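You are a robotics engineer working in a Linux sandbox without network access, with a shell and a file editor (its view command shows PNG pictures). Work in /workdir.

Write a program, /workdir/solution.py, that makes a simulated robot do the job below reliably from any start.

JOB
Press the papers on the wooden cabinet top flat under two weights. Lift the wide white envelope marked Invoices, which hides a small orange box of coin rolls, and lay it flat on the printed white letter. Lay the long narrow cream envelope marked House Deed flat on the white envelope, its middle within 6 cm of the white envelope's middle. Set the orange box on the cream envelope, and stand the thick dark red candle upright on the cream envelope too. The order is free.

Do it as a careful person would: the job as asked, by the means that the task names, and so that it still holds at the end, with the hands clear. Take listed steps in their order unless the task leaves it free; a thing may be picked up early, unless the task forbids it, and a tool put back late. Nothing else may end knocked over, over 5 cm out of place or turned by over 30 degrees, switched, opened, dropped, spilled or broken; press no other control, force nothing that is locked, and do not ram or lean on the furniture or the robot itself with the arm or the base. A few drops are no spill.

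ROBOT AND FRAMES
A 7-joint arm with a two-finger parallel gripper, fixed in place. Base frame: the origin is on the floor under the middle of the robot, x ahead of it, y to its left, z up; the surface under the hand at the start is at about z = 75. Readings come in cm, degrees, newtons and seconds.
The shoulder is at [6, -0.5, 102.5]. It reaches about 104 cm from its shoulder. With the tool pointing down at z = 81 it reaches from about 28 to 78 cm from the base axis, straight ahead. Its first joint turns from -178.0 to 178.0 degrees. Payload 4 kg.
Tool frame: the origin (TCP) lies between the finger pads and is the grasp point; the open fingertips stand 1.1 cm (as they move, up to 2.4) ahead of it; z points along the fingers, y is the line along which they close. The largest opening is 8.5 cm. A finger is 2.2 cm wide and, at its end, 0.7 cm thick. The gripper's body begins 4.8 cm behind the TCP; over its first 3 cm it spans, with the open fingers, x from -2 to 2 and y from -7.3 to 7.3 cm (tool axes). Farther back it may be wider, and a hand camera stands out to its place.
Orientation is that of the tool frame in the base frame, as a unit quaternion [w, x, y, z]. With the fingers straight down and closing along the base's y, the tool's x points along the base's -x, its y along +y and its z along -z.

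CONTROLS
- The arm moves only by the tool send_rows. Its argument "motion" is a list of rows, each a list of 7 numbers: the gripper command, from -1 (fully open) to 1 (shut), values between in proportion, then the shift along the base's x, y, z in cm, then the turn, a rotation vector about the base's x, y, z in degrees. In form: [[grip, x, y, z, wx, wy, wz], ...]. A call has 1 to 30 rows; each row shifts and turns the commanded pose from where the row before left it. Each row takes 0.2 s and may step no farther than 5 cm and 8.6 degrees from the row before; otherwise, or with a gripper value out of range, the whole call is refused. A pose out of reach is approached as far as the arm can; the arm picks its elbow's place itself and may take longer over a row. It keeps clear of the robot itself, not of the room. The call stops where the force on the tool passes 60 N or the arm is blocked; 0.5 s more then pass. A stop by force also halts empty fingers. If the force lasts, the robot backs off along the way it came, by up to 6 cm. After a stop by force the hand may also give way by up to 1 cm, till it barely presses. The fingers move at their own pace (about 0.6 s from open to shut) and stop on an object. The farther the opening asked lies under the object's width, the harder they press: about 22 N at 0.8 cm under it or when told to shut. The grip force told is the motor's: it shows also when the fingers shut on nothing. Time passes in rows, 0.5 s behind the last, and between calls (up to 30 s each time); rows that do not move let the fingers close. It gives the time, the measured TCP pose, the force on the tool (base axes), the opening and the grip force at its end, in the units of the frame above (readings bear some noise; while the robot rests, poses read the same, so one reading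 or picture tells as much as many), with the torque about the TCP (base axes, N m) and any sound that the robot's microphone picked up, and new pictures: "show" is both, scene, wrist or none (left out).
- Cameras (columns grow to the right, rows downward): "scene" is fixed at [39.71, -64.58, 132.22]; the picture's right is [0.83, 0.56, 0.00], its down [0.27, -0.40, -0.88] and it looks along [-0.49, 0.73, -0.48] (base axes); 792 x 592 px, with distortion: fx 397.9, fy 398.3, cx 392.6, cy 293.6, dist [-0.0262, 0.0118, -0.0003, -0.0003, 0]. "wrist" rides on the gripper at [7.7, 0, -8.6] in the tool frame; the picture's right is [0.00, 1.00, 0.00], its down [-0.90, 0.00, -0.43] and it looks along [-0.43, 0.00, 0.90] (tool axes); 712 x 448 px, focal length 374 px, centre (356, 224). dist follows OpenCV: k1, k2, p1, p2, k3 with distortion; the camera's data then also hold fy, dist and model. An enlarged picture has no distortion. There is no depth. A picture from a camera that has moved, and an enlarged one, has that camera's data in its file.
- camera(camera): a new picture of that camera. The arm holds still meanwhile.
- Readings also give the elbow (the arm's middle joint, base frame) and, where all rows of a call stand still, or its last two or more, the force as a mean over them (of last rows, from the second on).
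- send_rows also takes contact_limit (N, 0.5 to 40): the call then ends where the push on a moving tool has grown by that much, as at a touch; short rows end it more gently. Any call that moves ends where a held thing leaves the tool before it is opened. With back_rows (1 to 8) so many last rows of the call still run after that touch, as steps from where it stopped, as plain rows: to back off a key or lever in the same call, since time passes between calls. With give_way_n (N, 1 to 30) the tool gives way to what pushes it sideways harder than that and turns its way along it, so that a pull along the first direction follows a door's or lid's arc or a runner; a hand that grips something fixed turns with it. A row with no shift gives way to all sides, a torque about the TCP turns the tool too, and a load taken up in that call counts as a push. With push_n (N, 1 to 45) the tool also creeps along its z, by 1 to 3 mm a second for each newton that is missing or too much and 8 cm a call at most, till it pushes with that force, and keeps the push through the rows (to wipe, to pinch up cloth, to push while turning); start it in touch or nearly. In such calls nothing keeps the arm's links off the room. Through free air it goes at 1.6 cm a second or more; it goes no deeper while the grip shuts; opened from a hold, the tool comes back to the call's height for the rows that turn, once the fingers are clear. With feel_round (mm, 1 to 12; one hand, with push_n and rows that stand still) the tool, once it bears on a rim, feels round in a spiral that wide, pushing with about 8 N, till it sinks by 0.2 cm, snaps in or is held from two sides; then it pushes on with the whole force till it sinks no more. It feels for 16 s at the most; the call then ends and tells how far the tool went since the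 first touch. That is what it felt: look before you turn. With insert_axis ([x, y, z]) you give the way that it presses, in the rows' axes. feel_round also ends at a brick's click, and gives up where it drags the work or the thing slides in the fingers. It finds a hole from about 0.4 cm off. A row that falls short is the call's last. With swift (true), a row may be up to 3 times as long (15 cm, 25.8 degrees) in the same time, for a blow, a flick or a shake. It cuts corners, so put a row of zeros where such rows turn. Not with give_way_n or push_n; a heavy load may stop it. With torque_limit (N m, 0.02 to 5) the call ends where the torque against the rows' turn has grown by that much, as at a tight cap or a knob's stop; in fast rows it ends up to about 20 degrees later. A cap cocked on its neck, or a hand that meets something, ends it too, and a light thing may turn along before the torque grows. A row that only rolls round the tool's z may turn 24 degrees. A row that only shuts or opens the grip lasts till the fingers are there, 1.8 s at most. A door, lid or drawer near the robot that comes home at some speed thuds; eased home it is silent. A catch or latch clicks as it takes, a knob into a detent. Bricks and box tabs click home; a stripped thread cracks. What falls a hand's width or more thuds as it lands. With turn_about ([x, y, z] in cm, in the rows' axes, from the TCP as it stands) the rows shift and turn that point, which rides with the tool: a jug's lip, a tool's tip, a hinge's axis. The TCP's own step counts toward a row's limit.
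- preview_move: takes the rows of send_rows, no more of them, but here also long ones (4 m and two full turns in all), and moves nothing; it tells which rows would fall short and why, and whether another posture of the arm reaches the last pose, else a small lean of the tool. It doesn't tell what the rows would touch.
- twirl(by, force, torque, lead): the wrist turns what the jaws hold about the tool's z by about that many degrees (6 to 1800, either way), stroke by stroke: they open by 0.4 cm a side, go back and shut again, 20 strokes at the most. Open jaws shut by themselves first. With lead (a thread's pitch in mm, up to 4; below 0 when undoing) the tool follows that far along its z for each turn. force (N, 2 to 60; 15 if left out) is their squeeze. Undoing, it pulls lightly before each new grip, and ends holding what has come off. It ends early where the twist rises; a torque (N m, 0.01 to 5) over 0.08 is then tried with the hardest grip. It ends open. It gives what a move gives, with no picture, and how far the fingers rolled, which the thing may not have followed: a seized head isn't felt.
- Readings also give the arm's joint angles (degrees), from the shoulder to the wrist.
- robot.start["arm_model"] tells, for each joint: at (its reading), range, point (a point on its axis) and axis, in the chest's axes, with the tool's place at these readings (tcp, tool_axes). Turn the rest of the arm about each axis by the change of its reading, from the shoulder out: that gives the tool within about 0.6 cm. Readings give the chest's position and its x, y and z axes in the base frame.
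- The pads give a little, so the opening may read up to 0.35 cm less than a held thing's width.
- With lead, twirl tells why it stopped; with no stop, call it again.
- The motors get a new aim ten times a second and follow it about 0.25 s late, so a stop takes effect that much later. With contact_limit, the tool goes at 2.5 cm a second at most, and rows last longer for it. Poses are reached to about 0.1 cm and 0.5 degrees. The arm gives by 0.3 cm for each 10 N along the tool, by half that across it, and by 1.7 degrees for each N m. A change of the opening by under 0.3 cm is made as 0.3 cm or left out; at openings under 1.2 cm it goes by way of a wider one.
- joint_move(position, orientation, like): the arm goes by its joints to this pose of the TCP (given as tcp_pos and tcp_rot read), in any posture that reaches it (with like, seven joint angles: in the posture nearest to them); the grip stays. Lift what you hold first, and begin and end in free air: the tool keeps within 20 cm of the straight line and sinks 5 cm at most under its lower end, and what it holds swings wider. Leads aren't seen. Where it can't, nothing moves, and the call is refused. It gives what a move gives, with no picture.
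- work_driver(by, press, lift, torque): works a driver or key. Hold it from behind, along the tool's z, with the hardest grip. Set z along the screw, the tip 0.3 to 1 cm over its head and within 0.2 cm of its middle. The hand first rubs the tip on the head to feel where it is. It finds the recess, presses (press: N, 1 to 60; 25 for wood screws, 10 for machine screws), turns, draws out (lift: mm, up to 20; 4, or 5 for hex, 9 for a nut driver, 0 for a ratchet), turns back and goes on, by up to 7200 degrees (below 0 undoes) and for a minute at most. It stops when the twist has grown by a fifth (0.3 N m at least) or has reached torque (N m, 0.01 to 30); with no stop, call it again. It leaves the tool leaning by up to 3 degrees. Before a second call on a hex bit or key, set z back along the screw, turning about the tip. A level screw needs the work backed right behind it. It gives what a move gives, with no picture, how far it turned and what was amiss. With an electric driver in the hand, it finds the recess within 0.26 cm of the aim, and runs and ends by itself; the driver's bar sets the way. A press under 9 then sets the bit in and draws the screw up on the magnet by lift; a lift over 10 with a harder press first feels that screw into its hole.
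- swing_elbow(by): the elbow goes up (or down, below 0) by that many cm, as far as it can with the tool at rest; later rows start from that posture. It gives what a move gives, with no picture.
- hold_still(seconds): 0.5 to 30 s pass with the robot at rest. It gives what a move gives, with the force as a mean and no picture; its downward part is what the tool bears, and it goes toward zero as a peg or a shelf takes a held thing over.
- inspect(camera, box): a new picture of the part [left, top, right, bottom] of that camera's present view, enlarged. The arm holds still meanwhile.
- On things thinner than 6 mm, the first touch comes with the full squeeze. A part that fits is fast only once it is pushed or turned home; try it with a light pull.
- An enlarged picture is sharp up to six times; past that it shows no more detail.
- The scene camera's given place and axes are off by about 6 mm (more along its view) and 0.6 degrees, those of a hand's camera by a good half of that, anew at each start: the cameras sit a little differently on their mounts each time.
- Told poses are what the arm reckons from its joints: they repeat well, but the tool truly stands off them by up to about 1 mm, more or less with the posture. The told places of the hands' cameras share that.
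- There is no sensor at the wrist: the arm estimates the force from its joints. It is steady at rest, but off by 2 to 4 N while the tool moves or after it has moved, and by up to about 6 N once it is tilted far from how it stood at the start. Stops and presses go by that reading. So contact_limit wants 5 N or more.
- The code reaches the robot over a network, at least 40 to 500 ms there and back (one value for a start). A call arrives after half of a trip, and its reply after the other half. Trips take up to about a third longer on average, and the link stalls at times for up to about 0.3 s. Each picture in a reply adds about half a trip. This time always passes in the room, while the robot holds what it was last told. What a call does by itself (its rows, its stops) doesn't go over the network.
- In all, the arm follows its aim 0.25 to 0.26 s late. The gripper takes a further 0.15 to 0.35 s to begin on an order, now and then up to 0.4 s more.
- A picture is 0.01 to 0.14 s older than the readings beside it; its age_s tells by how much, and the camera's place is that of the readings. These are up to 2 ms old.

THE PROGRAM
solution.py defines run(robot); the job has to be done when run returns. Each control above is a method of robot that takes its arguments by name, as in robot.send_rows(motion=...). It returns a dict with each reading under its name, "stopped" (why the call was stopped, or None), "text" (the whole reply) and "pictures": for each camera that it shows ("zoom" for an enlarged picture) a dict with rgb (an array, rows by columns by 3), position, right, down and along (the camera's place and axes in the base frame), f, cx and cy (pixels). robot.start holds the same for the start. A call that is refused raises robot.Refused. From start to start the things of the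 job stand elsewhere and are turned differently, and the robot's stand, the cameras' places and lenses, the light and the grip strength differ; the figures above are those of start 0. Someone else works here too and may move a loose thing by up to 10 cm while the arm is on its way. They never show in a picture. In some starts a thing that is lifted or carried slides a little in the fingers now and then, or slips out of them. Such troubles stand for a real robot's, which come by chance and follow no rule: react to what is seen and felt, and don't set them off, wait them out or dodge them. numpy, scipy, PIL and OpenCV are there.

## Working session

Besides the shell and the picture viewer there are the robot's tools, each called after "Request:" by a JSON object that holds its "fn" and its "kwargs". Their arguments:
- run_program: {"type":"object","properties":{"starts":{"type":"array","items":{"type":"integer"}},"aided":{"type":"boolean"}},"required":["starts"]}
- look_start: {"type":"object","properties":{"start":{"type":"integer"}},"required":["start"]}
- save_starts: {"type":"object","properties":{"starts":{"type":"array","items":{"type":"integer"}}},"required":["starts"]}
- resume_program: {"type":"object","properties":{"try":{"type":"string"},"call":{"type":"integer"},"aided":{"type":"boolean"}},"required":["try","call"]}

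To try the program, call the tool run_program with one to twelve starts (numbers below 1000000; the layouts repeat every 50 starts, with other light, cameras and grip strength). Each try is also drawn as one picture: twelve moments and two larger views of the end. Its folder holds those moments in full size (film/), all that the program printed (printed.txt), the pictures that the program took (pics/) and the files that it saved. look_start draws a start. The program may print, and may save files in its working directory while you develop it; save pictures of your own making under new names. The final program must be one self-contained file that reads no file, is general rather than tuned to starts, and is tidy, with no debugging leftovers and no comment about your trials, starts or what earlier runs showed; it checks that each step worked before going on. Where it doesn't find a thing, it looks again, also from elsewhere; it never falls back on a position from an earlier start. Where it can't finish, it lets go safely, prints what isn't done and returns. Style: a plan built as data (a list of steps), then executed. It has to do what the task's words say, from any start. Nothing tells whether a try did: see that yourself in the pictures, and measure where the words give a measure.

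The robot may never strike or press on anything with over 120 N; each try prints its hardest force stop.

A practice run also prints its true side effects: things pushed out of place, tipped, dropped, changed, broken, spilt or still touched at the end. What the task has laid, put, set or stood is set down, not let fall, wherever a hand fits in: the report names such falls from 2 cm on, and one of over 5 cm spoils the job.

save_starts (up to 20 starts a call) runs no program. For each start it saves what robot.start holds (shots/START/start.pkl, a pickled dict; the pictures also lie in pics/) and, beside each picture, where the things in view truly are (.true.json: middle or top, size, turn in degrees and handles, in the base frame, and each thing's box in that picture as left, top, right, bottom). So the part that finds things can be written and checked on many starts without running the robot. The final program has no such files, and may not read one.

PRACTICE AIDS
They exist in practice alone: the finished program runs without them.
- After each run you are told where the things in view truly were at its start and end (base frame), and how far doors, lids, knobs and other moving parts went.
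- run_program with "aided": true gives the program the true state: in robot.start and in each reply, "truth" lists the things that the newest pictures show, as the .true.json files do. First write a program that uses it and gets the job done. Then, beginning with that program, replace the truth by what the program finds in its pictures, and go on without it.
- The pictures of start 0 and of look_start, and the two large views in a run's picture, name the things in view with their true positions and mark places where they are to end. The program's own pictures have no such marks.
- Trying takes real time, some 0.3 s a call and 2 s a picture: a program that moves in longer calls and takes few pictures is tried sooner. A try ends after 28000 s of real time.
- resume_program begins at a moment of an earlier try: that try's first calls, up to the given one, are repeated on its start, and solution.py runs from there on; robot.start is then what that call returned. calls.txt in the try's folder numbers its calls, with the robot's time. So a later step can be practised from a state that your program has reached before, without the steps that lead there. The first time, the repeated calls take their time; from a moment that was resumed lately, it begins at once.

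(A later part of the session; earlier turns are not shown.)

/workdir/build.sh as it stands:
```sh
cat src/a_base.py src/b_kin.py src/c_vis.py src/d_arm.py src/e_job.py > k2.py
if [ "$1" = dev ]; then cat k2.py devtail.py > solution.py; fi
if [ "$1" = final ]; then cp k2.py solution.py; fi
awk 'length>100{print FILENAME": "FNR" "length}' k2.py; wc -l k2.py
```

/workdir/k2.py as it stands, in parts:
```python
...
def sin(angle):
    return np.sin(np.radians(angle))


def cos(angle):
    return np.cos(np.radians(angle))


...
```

View /workdir/runs/026_start109/film.png

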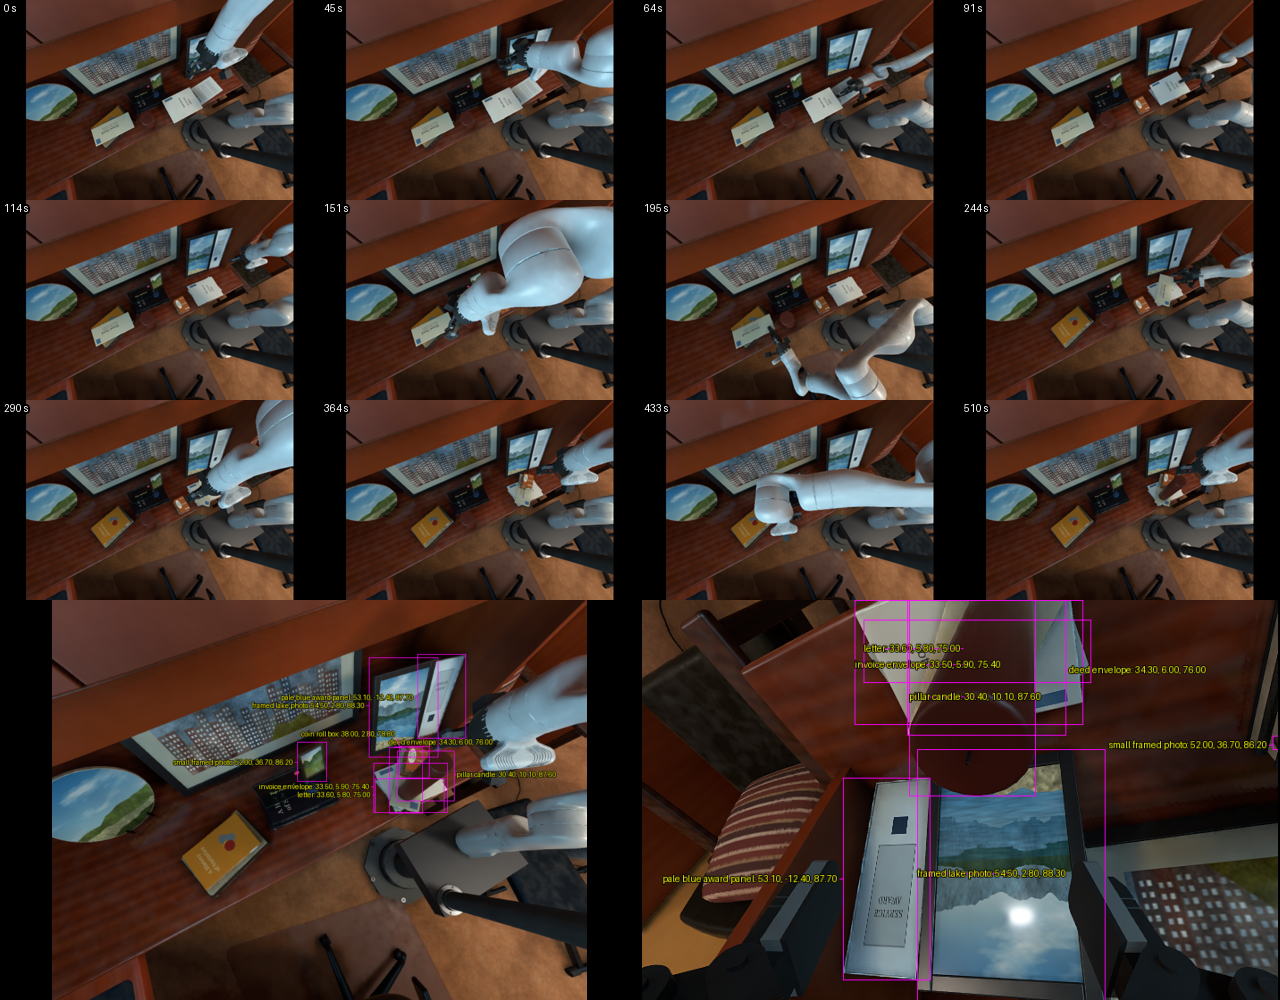

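```bash
cd /workdir; sh build.sh final; cmp k2.py solution.py && echo same; grep -n -i -E "open\(|pickle|truth|debug|start [0-9]|trial" solution.py; python3 -m pyflakes solution.py 2>/dev/null; python3 -c "import ast;ast.parse(open('solution.py').read());print('ok')"; cp solution.py final_026.py
```

```text
1137 k2.py
same
ok
```

Request:
{"fn": "run_program", "kwargs": {"starts": [30,31,32,33,34,35,36,37,38,39]}}

```text
start 30: the program ran to its end; ended at 450 s after 238 calls; force stops 0; side effects: none; picture: runs/027_start30/film.png
truly, at the start (base frame, cm): invoice envelope middle [31.5, 28.0, 80.3], turned 0.0 degrees; letter middle [33.5, 5.0, 75.0], its own corners [[27.7, -6.5, 75.0], [41.6, -5.0, 75.0], [39.3, 16.5, 75.0], [25.4, 15.0, 75.0]], 100% lying open; deed envelope middle [37.5, 73.0, 80.9], turned 90.0 degrees; pillar candle middle [31.2, 43.7, 86.2], turned 4.0 degrees; small framed photo middle [52.0, 36.7, 86.2], turned -85.0 degrees; black award plaque middle [48.5, 48.9, 86.2], turned -92.0 degrees
truly, at the end (base frame, cm): invoice envelope middle [33.7, 5.0, 75.4], turned 1.0 degrees; letter middle [33.6, 5.3, 75.0], its own corners [[27.8, -6.2, 75.0], [41.7, -4.7, 75.0], [39.3, 16.8, 75.0], [25.4, 15.2, 75.0]], 100% lying open; deed envelope middle [34.4, 5.1, 76.0], turned 133.0 degrees; coin roll box middle [37.6, 1.1, 78.8], turned 42.0 degrees; pillar candle middle [30.5, 9.0, 87.6], turned 3.0 degrees; framed lake photo middle [54.5, 2.8, 88.3], turned -97.0 degrees; pale blue award panel middle [53.1, -12.4, 87.7], turned -100.0 degrees; small framed photo middle [52.0, 36.7, 86.2], turned -85.0 degrees
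truly, parts that move: hutch third door turns from 0 (shut) to 95 (open) degrees: 0 at the start, 0 to 0 on the way, 0 at the end; lateral file upper drawer slides from 0 (shut) to 360 (open) mm: 0 at the start, 0 to 0 on the way, 0 at the end
The papers lie stacked under both weights.

start 31: the program ran to its end; ended at 542 s after 259 calls; force stops 0; side effects: none; picture: runs/027_start31/film.png
truly, at the start (base frame, cm): invoice envelope middle [36.5, 28.0, 80.3], turned 0.0 degrees; letter middle [38.5, 5.0, 75.0], its own corners [[32.7, -6.5, 75.0], [46.6, -5.0, 75.0], [44.3, 16.5, 75.0], [30.4, 15.0, 75.0]], 100% lying open; deed envelope middle [42.5, 73.0, 80.9], turned 90.0 degrees; pillar candle middle [35.2, 50.0, 86.2], turned 78.0 degrees; small framed photo middle [57.0, 36.7, 86.2], turned -85.0 degrees
truly, at the end (base frame, cm): invoice envelope middle [38.6, 5.5, 75.4], turned 1.0 degrees; letter middle [38.4, 5.2, 75.0], its own corners [[32.5, -6.2, 75.0], [46.5, -4.8, 75.0], [44.3, 16.7, 75.0], [30.4, 15.3, 75.0]], 100% lying open; deed envelope middle [39.2, 5.2, 76.0], turned 126.0 degrees; coin roll box middle [42.1, 1.0, 78.8], turned 36.0 degrees; pillar candle middle [35.8, 9.7, 87.6], turned 79.0 degrees; framed lake photo middle [59.5, 2.8, 88.3], turned -97.0 degrees; pale blue award panel middle [58.1, -12.4, 87.7], turned -100.0 degrees; small framed photo middle [57.0, 36.7, 86.2], turned -85.0 degrees
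truly, parts that move: lateral file upper drawer slides from 0 (shut) to 360 (open) mm: 0 at the start, 0 to 0 on the way, 0 at the end
While trying to set the orange box on the cream envelope: the orange box is slipping.
The papers lie stacked under both weights.

start 32: the program ran to its end; ended at 562 s after 240 calls; force stops 0; side effects: none; picture: runs/027_start32/film.png
truly, at the start (base frame, cm): invoice envelope middle [36.5, 28.0, 80.3], turned 0.0 degrees; letter middle [38.5, 5.0, 75.0], its own corners [[32.7, -6.5, 75.0], [46.6, -5.0, 75.0], [44.3, 16.5, 75.0], [30.4, 15.0, 75.0]], 100% lying open; deed envelope middle [42.5, 73.0, 80.9], turned 90.0 degrees; coin roll box middle [36.5, 28.0, 77.5], turned 90.0 degrees; pillar candle middle [33.6, 53.9, 86.2], turned -99.0 degrees; framed lake photo middle [59.5, 2.8, 88.3], turned -97.0 degrees; hutch fourth door middle [47.8, 1.2, 151.0], turned to 0.0 degrees (shut 0.0, open 95.0); pale blue award panel middle [58.1, -12.4, 87.7], turned -100.0 degrees
truly, at the end (base frame, cm): invoice envelope middle [38.3, 4.9, 75.4], turned 0.0 degrees; letter middle [38.4, 5.1, 75.0], its own corners [[32.5, -6.3, 75.0], [46.5, -5.0, 75.0], [44.3, 16.5, 75.0], [30.4, 15.1, 75.0]], 100% lying open; deed envelope middle [38.8, 5.4, 76.0], turned 147.0 degrees; coin roll box middle [43.0, 2.4, 78.8], turned 57.0 degrees; pillar candle middle [34.1, 8.2, 87.6], turned -99.0 degrees; framed lake photo middle [59.5, 2.8, 88.3], turned -97.0 degrees; pale blue award panel middle [58.1, -12.4, 87.7], turned -100.0 degrees; small framed photo middle [57.0, 36.7, 86.2], turned -85.0 degrees
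truly, parts that move: hutch fourth door turns from 0 (shut) to 95 (open) degrees: 0 at the start, 0 to 0 on the way, 0 at the end; hutch third door turns from 0 (shut) to 95 (open) degrees: 0 at the start, 0 to 0 on the way, 0 at the end; lateral file upper drawer slides from 0 (shut) to 360 (open) mm: 0 at the start, 0 to 0 on the way, 0 at the end; hutch second door turns from 0 (shut) to 95 (open) degrees: 0 at the start, 0 to 0 on the way, 0 at the end
The papers lie stacked under both weights.

start 33: the program ran to its end; ended at 435 s after 206 calls; force stops 0; side effects: none; picture: runs/027_start33/film.png
truly, at the start (base frame, cm): invoice envelope middle [46.5, 18.0, 80.3], turned 0.0 degrees; letter middle [48.5, -5.0, 75.0], its own corners [[42.7, -16.5, 75.0], [56.6, -15.0, 75.0], [54.3, 6.5, 75.0], [40.4, 5.0, 75.0]], 100% lying open; deed envelope middle [52.5, 63.0, 80.9], turned 90.0 degrees; pillar candle middle [43.9, 41.5, 86.2], turned 168.0 degrees
truly, at the end (base frame, cm): invoice envelope middle [48.4, -5.4, 75.4], turned 1.0 degrees; letter middle [48.5, -4.9, 75.0], its own corners [[42.6, -16.4, 75.0], [56.5, -15.0, 75.0], [54.4, 6.5, 75.0], [40.4, 5.1, 75.0]], 100% lying open; deed envelope middle [48.5, -4.9, 76.0], turned 113.0 degrees; coin roll box middle [50.4, -9.2, 78.8], turned 23.0 degrees; pillar candle middle [46.1, 0.4, 87.6], turned 170.0 degrees; framed lake photo middle [69.5, -7.2, 88.3], turned -97.0 degrees; pale blue award panel middle [68.1, -22.4, 87.7], turned -100.0 degrees; small framed photo middle [67.0, 26.7, 86.2], turned -85.0 degrees
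truly, parts that move: chair backrest turns from 0 (shut) to 25 (open) degrees: -0 at the start, -0 to -0 on the way, -0 at the end; hutch third door turns from 0 (shut) to 95 (open) degrees: 0 at the start, 0 to 0 on the way, 0 at the end; lateral file upper drawer slides from 0 (shut) to 360 (open) mm: 0 at the start, 0 to 0 on the way, 0 at the end; hutch fourth door turns from 0 (shut) to 95 (open) degrees: 0 at the start, 0 to 0 on the way, 0 at the end
The papers lie stacked under both weights.

start 34: the program ran to its end; ended at 428 s after 228 calls; force stops 0; side effects: none; picture: runs/027_start34/film.png
truly, at the start (base frame, cm): invoice envelope middle [31.5, 23.0, 80.3], turned 0.0 degrees; letter middle [33.5, 0.0, 75.0], its own corners [[27.7, -11.5, 75.0], [41.6, -10.0, 75.0], [39.3, 11.5, 75.0], [25.4, 10.0, 75.0]], 100% lying open; deed envelope middle [37.5, 68.0, 80.9], turned 90.0 degrees; coin roll box middle [31.5, 23.0, 77.5], turned 90.0 degrees; pillar candle middle [29.9, 47.1, 86.2], turned -137.0 degrees; small framed photo middle [52.0, 31.7, 86.2], turned -85.0 degrees; framed lake photo middle [54.5, -2.2, 88.3], turned -97.0 degrees; black award plaque middle [48.5, 43.9, 86.2], turned -92.0 degrees; book middle [47.2, 39.8, 78.7], turned -93.0 degrees; book middle [46.9, 40.2, 76.2], turned -93.0 degrees; hutch third door middle [42.8, 35.6, 151.0], turned to 0.0 degrees (shut 0.0, open 95.0)
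truly, at the end (base frame, cm): invoice envelope middle [33.7, 0.4, 75.4], turned -4.0 degrees; letter middle [33.5, 0.1, 75.0], its own corners [[27.7, -11.3, 75.0], [41.6, -9.9, 75.0], [39.4, 11.6, 75.0], [25.4, 10.1, 75.0]], 100% lying open; deed envelope middle [34.5, 0.7, 76.0], turned 129.0 degrees; coin roll box middle [37.6, -3.4, 78.8], turned 39.0 degrees; pillar candle middle [30.9, 5.2, 87.6], turned -137.0 degrees; framed lake photo middle [54.5, -2.2, 88.3], turned -97.0 degrees; pale blue award panel middle [53.1, -17.4, 87.7], turned -100.0 degrees
truly, parts that move: hutch third door turns from 0 (shut) to 95 (open) degrees: 0 at the start, 0 to 0 on the way, 0 at the end; hutch fourth door turns from 0 (shut) to 95 (open) degrees: 0 at the start, 0 to 0 on the way, 0 at the end; lateral file upper drawer slides from 0 (shut) to 360 (open) mm: 0 at the start, 0 to 0 on the way, 0 at the end; hutch second door turns from 0 (shut) to 95 (open) degrees: 0 at the start, 0 to 0 on the way, 0 at the end
The papers lie stacked under both weights.

start 35: the program ran to its end; ended at 421 s after 228 calls; force stops 0; side effects: none; picture: runs/027_start35/film.png
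truly, at the start (base frame, cm): invoice envelope middle [31.5, 23.0, 80.3], turned 0.0 degrees; letter middle [33.5, 0.0, 75.0], its own corners [[27.7, -11.5, 75.0], [41.6, -10.0, 75.0], [39.3, 11.5, 75.0], [25.4, 10.0, 75.0]], 100% lying open; deed envelope middle [37.5, 68.0, 80.9], turned 90.0 degrees; pillar candle middle [29.5, 39.9, 86.2], turned -53.0 degrees; hutch third door middle [42.8, 35.6, 151.0], turned to 0.0 degrees (shut 0.0, open 95.0); small framed photo middle [52.0, 31.7, 86.2], turned -85.0 degrees; black award plaque middle [48.5, 43.9, 86.2], turned -92.0 degrees; book middle [47.2, 39.8, 78.7], turned -93.0 degrees
truly, at the end (base frame, cm): invoice envelope middle [33.8, -0.3, 75.4], turned -4.0 degrees; letter middle [33.5, 0.3, 75.0], its own corners [[27.7, -11.2, 75.0], [41.6, -9.7, 75.0], [39.4, 11.7, 75.0], [25.4, 10.3, 75.0]], 100% lying open; deed envelope middle [34.9, -0.2, 76.0], turned 124.0 degrees; coin roll box middle [37.8, -3.9, 78.8], turned 34.0 degrees; pillar candle middle [31.8, 4.7, 87.6], turned -53.0 degrees; framed lake photo middle [54.5, -2.2, 88.3], turned -97.0 degrees; pale blue award panel middle [53.1, -17.4, 87.7], turned -100.0 degrees
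truly, parts that move: hutch third door turns from 0 (shut) to 95 (open) degrees: 0 at the start, 0 to 0 on the way, 0 at the end; hutch fourth door turns from 0 (shut) to 95 (open) degrees: 0 at the start, 0 to 0 on the way, 0 at the end; lateral file upper drawer slides from 0 (shut) to 360 (open) mm: 0 at the start, 0 to 0 on the way, 0 at the end; hutch second door turns from 0 (shut) to 95 (open) degrees: 0 at the start, 0 to 0 on the way, 0 at the end
The papers lie stacked under both weights.

start 36: the program ran to its end; ended at 530 s after 244 calls; force stops 0; side effects: none; picture: runs/027_start36/film.png
truly, at the start (base frame, cm): invoice envelope middle [31.5, 23.0, 80.3], turned 0.0 degrees; letter middle [33.5, 0.0, 75.0], its own corners [[27.7, -11.5, 75.0], [41.6, -10.0, 75.0], [39.3, 11.5, 75.0], [25.4, 10.0, 75.0]], 100% lying open; deed envelope middle [37.5, 68.0, 80.9], turned 90.0 degrees; pillar candle middle [30.5, 47.3, 86.2], turned -174.0 degrees; black award plaque middle [48.5, 43.9, 86.2], turned -92.0 degrees; small framed photo middle [52.0, 31.7, 86.2], turned -85.0 degrees; book middle [47.2, 39.8, 78.7], turned -93.0 degrees; book middle [46.9, 40.2, 76.2], turned -93.0 degrees
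truly, at the end (base frame, cm): invoice envelope middle [33.7, 0.5, 75.4], turned 1.0 degrees; letter middle [33.5, 0.2, 75.0], its own corners [[27.6, -11.2, 75.0], [41.6, -9.8, 75.0], [39.3, 11.7, 75.0], [25.4, 10.2, 75.0]], 100% lying open; deed envelope middle [34.3, 0.6, 76.0], turned 129.0 degrees; coin roll box middle [37.2, -3.7, 78.8], turned 38.0 degrees; pillar candle middle [30.8, 4.8, 87.6], turned -174.0 degrees; framed lake photo middle [54.5, -2.2, 88.3], turned -97.0 degrees; pale blue award panel middle [53.1, -17.4, 87.7], turned -100.0 degrees
truly, parts that move: hutch third door turns from 0 (shut) to 95 (open) degrees: 0 at the start, 0 to 0 on the way, 0 at the end; hutch fourth door turns from 0 (shut) to 95 (open) degrees: 0 at the start, 0 to 0 on the way, 0 at the end; lateral file upper drawer slides from 0 (shut) to 360 (open) mm: 0 at the start, 0 to 0 on the way, 0 at the end; hutch second door turns from 0 (shut) to 95 (open) degrees: 0 at the start, 0 to 0 on the way, 0 at the end
While trying to set the orange box on the cream envelope: the orange box is no longer where it was.
The papers lie stacked under both weights.

start 37: the program ran to its end; ended at 406 s after 220 calls; force stops 0; side effects: none; picture: runs/027_start37/film.png
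truly, at the start (base frame, cm): invoice envelope middle [36.5, 18.0, 80.3], turned 0.0 degrees; letter middle [38.5, -5.0, 75.0], its own corners [[32.7, -16.5, 75.0], [46.6, -15.0, 75.0], [44.3, 6.5, 75.0], [30.4, 5.0, 75.0]], 100% lying open; deed envelope middle [42.5, 63.0, 80.9], turned 90.0 degrees; pillar candle middle [34.2, 40.4, 86.2], turned 171.0 degrees; black award plaque middle [53.5, 38.9, 86.2], turned -92.0 degrees; book middle [45.2, 63.6, 79.8], turned -74.0 degrees; book middle [52.2, 34.8, 78.7], turned -93.0 degrees
truly, at the end (base frame, cm): invoice envelope middle [38.5, -5.4, 75.4], turned 1.0 degrees; letter middle [38.6, -4.7, 75.0], its own corners [[32.8, -16.2, 75.0], [46.7, -14.7, 75.0], [44.3, 6.8, 75.0], [30.4, 5.2, 75.0]], 100% lying open; deed envelope middle [39.4, -5.5, 76.0], turned 112.0 degrees; coin roll box middle [41.2, -10.4, 78.8], turned 22.0 degrees; pillar candle middle [37.0, -0.3, 87.6], turned 171.0 degrees; framed lake photo middle [59.5, -7.2, 88.3], turned -97.0 degrees; pale blue award panel middle [58.1, -22.4, 87.7], turned -100.0 degrees; hutch fourth door middle [47.8, -8.8, 151.0], turned to 0.0 degrees (shut 0.0, open 95.0)
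truly, parts that move: hutch third door turns from 0 (shut) to 95 (open) degrees: 0 at the start, 0 to 0 on the way, 0 at the end; lateral file upper drawer slides from 0 (shut) to 360 (open) mm: 0 at the start, 0 to 0 on the way, 0 at the end; hutch fourth door turns from 0 (shut) to 95 (open) degrees: 0 at the start, 0 to 0 on the way, 0 at the end; hutch second door turns from 0 (shut) to 95 (open) degrees: 0 at the start, 0 to 0 on the way, 0 at the end
The papers lie stacked under both weights.

start 38: the program ran to its end; ended at 493 s after 243 calls; force stops 0; side effects: none; picture: runs/027_start38/film.png
truly, at the start (base frame, cm): invoice envelope middle [31.5, 23.0, 80.3], turned 0.0 degrees; letter middle [33.5, 0.0, 75.0], its own corners [[27.7, -11.5, 75.0], [41.6, -10.0, 75.0], [39.3, 11.5, 75.0], [25.4, 10.0, 75.0]], 100% lying open; deed envelope middle [37.5, 68.0, 80.9], turned 90.0 degrees; pillar candle middle [27.4, 46.3, 86.2], turned 103.0 degrees
truly, at the end (base frame, cm): invoice envelope middle [33.8, -0.3, 75.4], turned 1.0 degrees; letter middle [33.5, 0.2, 75.0], its own corners [[27.7, -11.3, 75.0], [41.7, -9.8, 75.0], [39.4, 11.7, 75.0], [25.4, 10.2, 75.0]], 100% lying open; deed envelope middle [32.6, -1.1, 76.0], turned 135.0 degrees; coin roll box middle [36.2, -4.8, 78.8], turned 45.0 degrees; pillar candle middle [28.6, 2.7, 87.6], turned 105.0 degrees; framed lake photo middle [54.5, -2.2, 88.3], turned -97.0 degrees; pale blue award panel middle [53.1, -17.4, 87.7], turned -100.0 degrees
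truly, parts that move: hutch third door turns from 0 (shut) to 95 (open) degrees: 0 at the start, 0 to 0 on the way, 0 at the end; hutch fourth door turns from 0 (shut) to 95 (open) degrees: 0 at the start, 0 to 0 on the way, 0 at the end; lateral file upper drawer slides from 0 (shut) to 360 (open) mm: 0 at the start, 0 to 0 on the way, 0 at the end
While trying to lay the cream envelope on the white one: the arm finds no free way.
The papers lie stacked under both weights.

start 39: the program ran to its end; ended at 450 s after 229 calls; force stops 0; side effects: none; picture: runs/027_start39/film.png
truly, at the start (base frame, cm): invoice envelope middle [36.5, 18.0, 80.3], turned 0.0 degrees; letter middle [38.5, -5.0, 75.0], its own corners [[32.7, -16.5, 75.0], [46.6, -15.0, 75.0], [44.3, 6.5, 75.0], [30.4, 5.0, 75.0]], 100% lying open; deed envelope middle [42.5, 63.0, 80.9], turned 90.0 degrees; pillar candle middle [36.7, 39.6, 86.2], turned -170.0 degrees; framed lake photo middle [59.5, -7.2, 88.3], turned -97.0 degrees; small framed photo middle [57.0, 26.7, 86.2], turned -85.0 degrees; pale blue award panel middle [58.1, -22.4, 87.7], turned -100.0 degrees
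truly, at the end (base frame, cm): invoice envelope middle [38.6, -5.6, 75.4], turned 2.0 degrees; letter middle [38.5, -5.0, 75.0], its own corners [[32.7, -16.5, 75.0], [46.6, -15.0, 75.0], [44.4, 6.4, 75.0], [30.4, 5.0, 75.0]], 100% lying open; deed envelope middle [36.5, -5.0, 76.0], turned 102.0 degrees; coin roll box middle [37.4, -9.5, 78.8], turned 11.0 degrees; pillar candle middle [35.1, 0.5, 87.6], turned -170.0 degrees; framed lake photo middle [59.5, -7.2, 88.3], turned -97.0 degrees; pale blue award panel middle [58.1, -22.4, 87.7], turned -100.0 degrees
truly, parts that move: lateral file upper drawer slides from 0 (shut) to 360 (open) mm: 0 at the start, 0 to 0 on the way, 0 at the end
The papers lie stacked under both weights.
```

```bash
cd /workdir; cat > chk.py <<'E'
import numpy as np
D={30:((33.7,5.0,75.4),(33.6,5.3),(34.4,5.1,76.0),133,(37.6,1.1,78.8),42,(30.5,9.0,87.6)),
31:((38.6,5.5,75.4),(38.4,5.2),(39.2,5.2,76.0),126,(42.1,1.0,78.8),36,(35.8,9.7,87.6)),
32:((38.3,4.9,75.4),(38.4,5.1),(38.8,5.4,76.0),147,(43.0,2.4,78.8),57,(34.1,8.2,87.6)),
33:((48.4,-5.4,75.4),(48.5,-4.9),(48.5,-4.9,76.0),113,(50.4,-9.2,78.8),23,(46.1,.4,87.6)),
34:((33.7,.4,75.4),(33.5,.1),(34.5,.7,76.0),129,(37.6,-3.4,78.8),39,(30.9,5.2,87.6)),
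35:((33.8,-.3,75.4),(33.5,.3),(34.9,-.2,76.0),124,(37.8,-3.9,78.8),34,(31.8,4.7,87.6)),
36:((33.7,.5,75.4),(33.5,.2),(34.3,.6,76.0),129,(37.2,-3.7,78.8),38,(30.8,4.8,87.6)),
37:((38.5,-5.4,75.4),(38.6,-4.7),(39.4,-5.5,76.0),112,(41.2,-10.4,78.8),22,(37.0,-.3,87.6)),
38:((33.8,-.3,75.4),(33.5,.2),(32.6,-1.1,76.0),135,(36.2,-4.8,78.8),45,(28.6,2.7,87.6)),
39:((38.6,-5.6,75.4),(38.5,-5.0),(36.5,-5.0,76.0),102,(37.4,-9.5,78.8),11,(35.1,.5,87.6))}
for s,(i,l,d,a,b,ba,c) in D.items():
    u=np.array([np.cos(np.radians(a)),np.sin(np.radians(a))]);v=np.array([-u[1],u[0]])
    f=lambda p:(round(float(np.subtract(p[:2],d[:2])@u),1),round(float(np.subtract(p[:2],d[:2])@v),1))
    print(s,'inv-letter %.1f'%np.hypot(*np.subtract(i[:2],l)),'deed-inv %.1f'%np.hypot(*np.subtract(i[:2],d[:2])),'box',f(b),'candle',f(c),'feet',round(b[2]-2.5,1),round(c[2]-11.25,1))
E
python3 chk.py; ls runs/027_start30 runs/027_start30/film; cat runs/027_start31/printed.txt
```

```text
30 inv-letter 0.3 deed-inv 0.7 box (-5.1, 0.4) candle (5.5, 0.2) feet 76.3 76.3
31 inv-letter 0.4 deed-inv 0.7 box (-5.1, 0.1) candle (5.6, 0.1) feet 76.3 76.3
32 inv-letter 0.2 deed-inv 0.7 box (-5.2, 0.2) candle (5.5, 0.2) feet 76.3 76.3
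33 inv-letter 0.5 deed-inv 0.5 box (-4.7, -0.1) candle (5.8, 0.1) feet 76.3 76.3
34 inv-letter 0.4 deed-inv 0.9 box (-5.1, 0.2) candle (5.8, -0.0) feet 76.3 76.3
35 inv-letter 0.7 deed-inv 1.1 box (-4.7, -0.3) candle (5.8, -0.2) feet 76.3 76.3
36 inv-letter 0.4 deed-inv 0.6 box (-5.2, 0.5) candle (5.5, 0.1) feet 76.3 76.3
37 inv-letter 0.7 deed-inv 0.9 box (-5.2, 0.2) candle (5.7, 0.3) feet 76.3 76.3
38 inv-letter 0.6 deed-inv 1.4 box (-5.2, 0.1) candle (5.5, 0.1) feet 76.3 76.3
39 inv-letter 0.6 deed-inv 2.2 box (-4.6, 0.1) candle (5.7, 0.2) feet 76.3 76.3
runs/027_start30:
calls.txt
film
film.png
pics
printed.txt
solution.py

runs/027_start30/film:
00_0s.png
01_18s.png
02_64s.png
03_81s.png
04_106s.png
05_132s.png
06_184s.png
07_217s.png
08_274s.png
09_321s.png
10_404s.png
11_450s.png
While trying to set the orange box on the cream envelope: the orange box is slipping.
The papers lie stacked under both weights.
```

View /workdir/runs/027_start31/film.png

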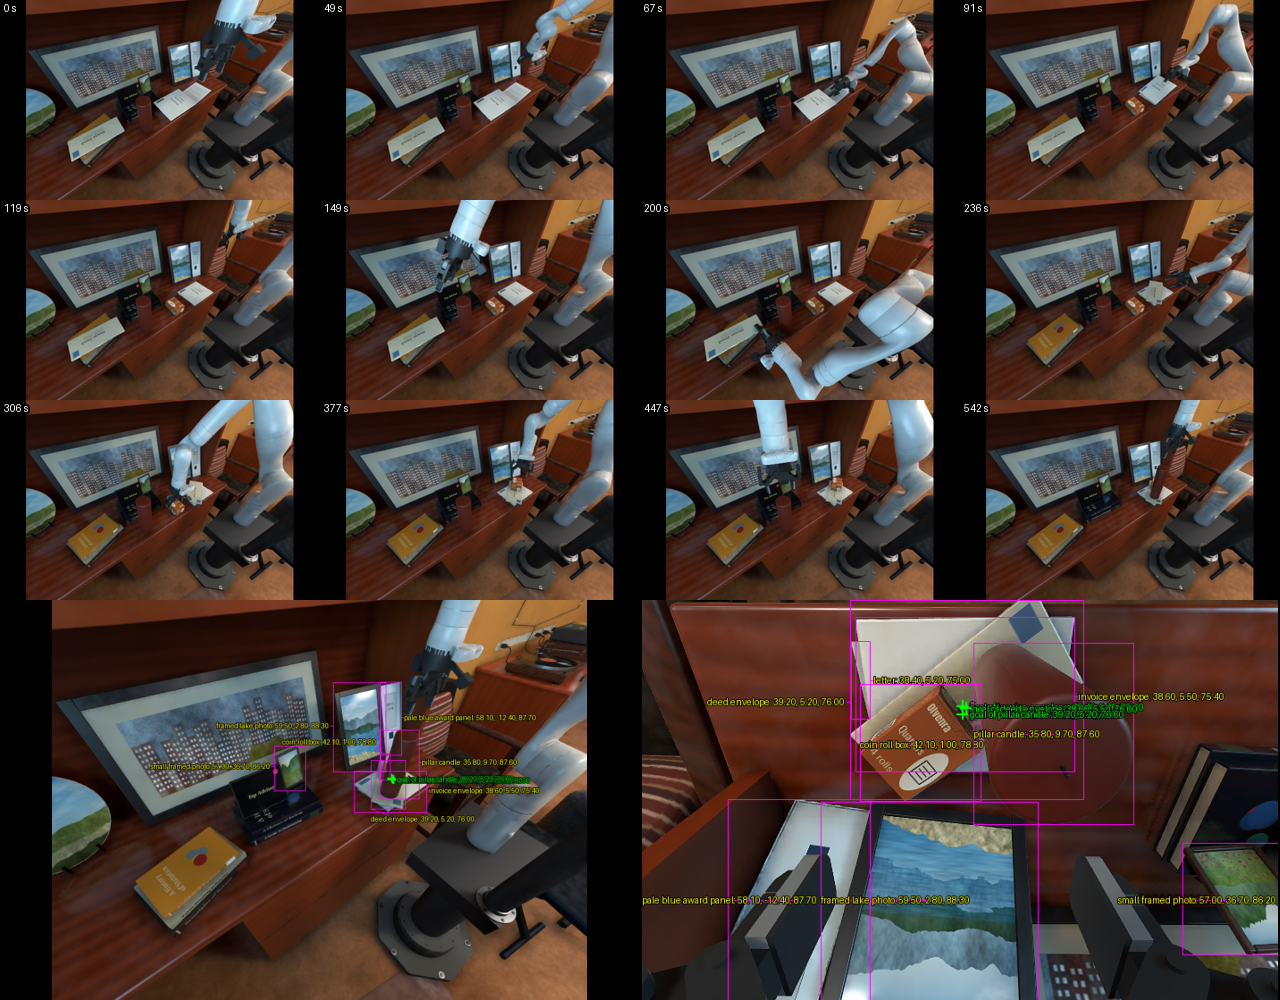

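```bash
cd /workdir; cat > endm.py <<'E'
import sys,glob,cv2,numpy as np
T=[]
for d in sorted(glob.glob(f'runs/{sys.argv[1]}_start*')):
    im=cv2.imread(d+'/film.png');w=im[600:,640:];w=cv2.resize(w,(480,300),interpolation=cv2.INTER_AREA)
    s=cv2.imread(sorted(glob.glob(d+'/film/*'))[-1]);s=cv2.resize(s,(401,300),interpolation=cv2.INTER_AREA)
    t=np.hstack([s,w]);cv2.putText(t,d.split('_')[-1],(5,20),0,.7,(255,255,255),2);T.append(t)
cv2.imwrite(f'v/end_{sys.argv[1]}.png',np.vstack([np.hstack(T[i:i+2]) for i in range(0,len(T),2)]))
E
python3 endm.py 027; ls runs/027_start36/pics | wc -l; cut -c1-110 runs/027_start36/calls.txt | sed -n 128,165p
```

```text
148
128 327.9 s send_rows
129 328.3 s camera
130 331.8 s send_rows
131 332.1 s camera
132 334.4 s send_rows
133 334.7 s camera
134 336.6 s send_rows
135 337.0 s camera
136 338.8 s send_rows
137 339.2 s camera
138 341.1 s send_rows
139 341.4 s camera
140 343.3 s send_rows
141 343.7 s camera
142 345.5 s send_rows
143 345.9 s camera
144 347.7 s send_rows
145 348.1 s camera
146 350.0 s send_rows
147 350.4 s camera
148 352.2 s send_rows
149 352.7 s camera
150 354.5 s send_rows
151 354.9 s camera
152 356.7 s send_rows
153 357.2 s camera
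154 359.0 s send_rows
155 359.4 s camera
156 361.3 s send_rows
157 361.7 s camera
158 363.6 s send_rows
159 364.0 s camera
160 366.1 s send_rows
161 368.7 s send_rows
162 373.4 s send_rows
163 376.3 s joint_move
164 378.6 s joint_move
165 381.0 s joint_move
```

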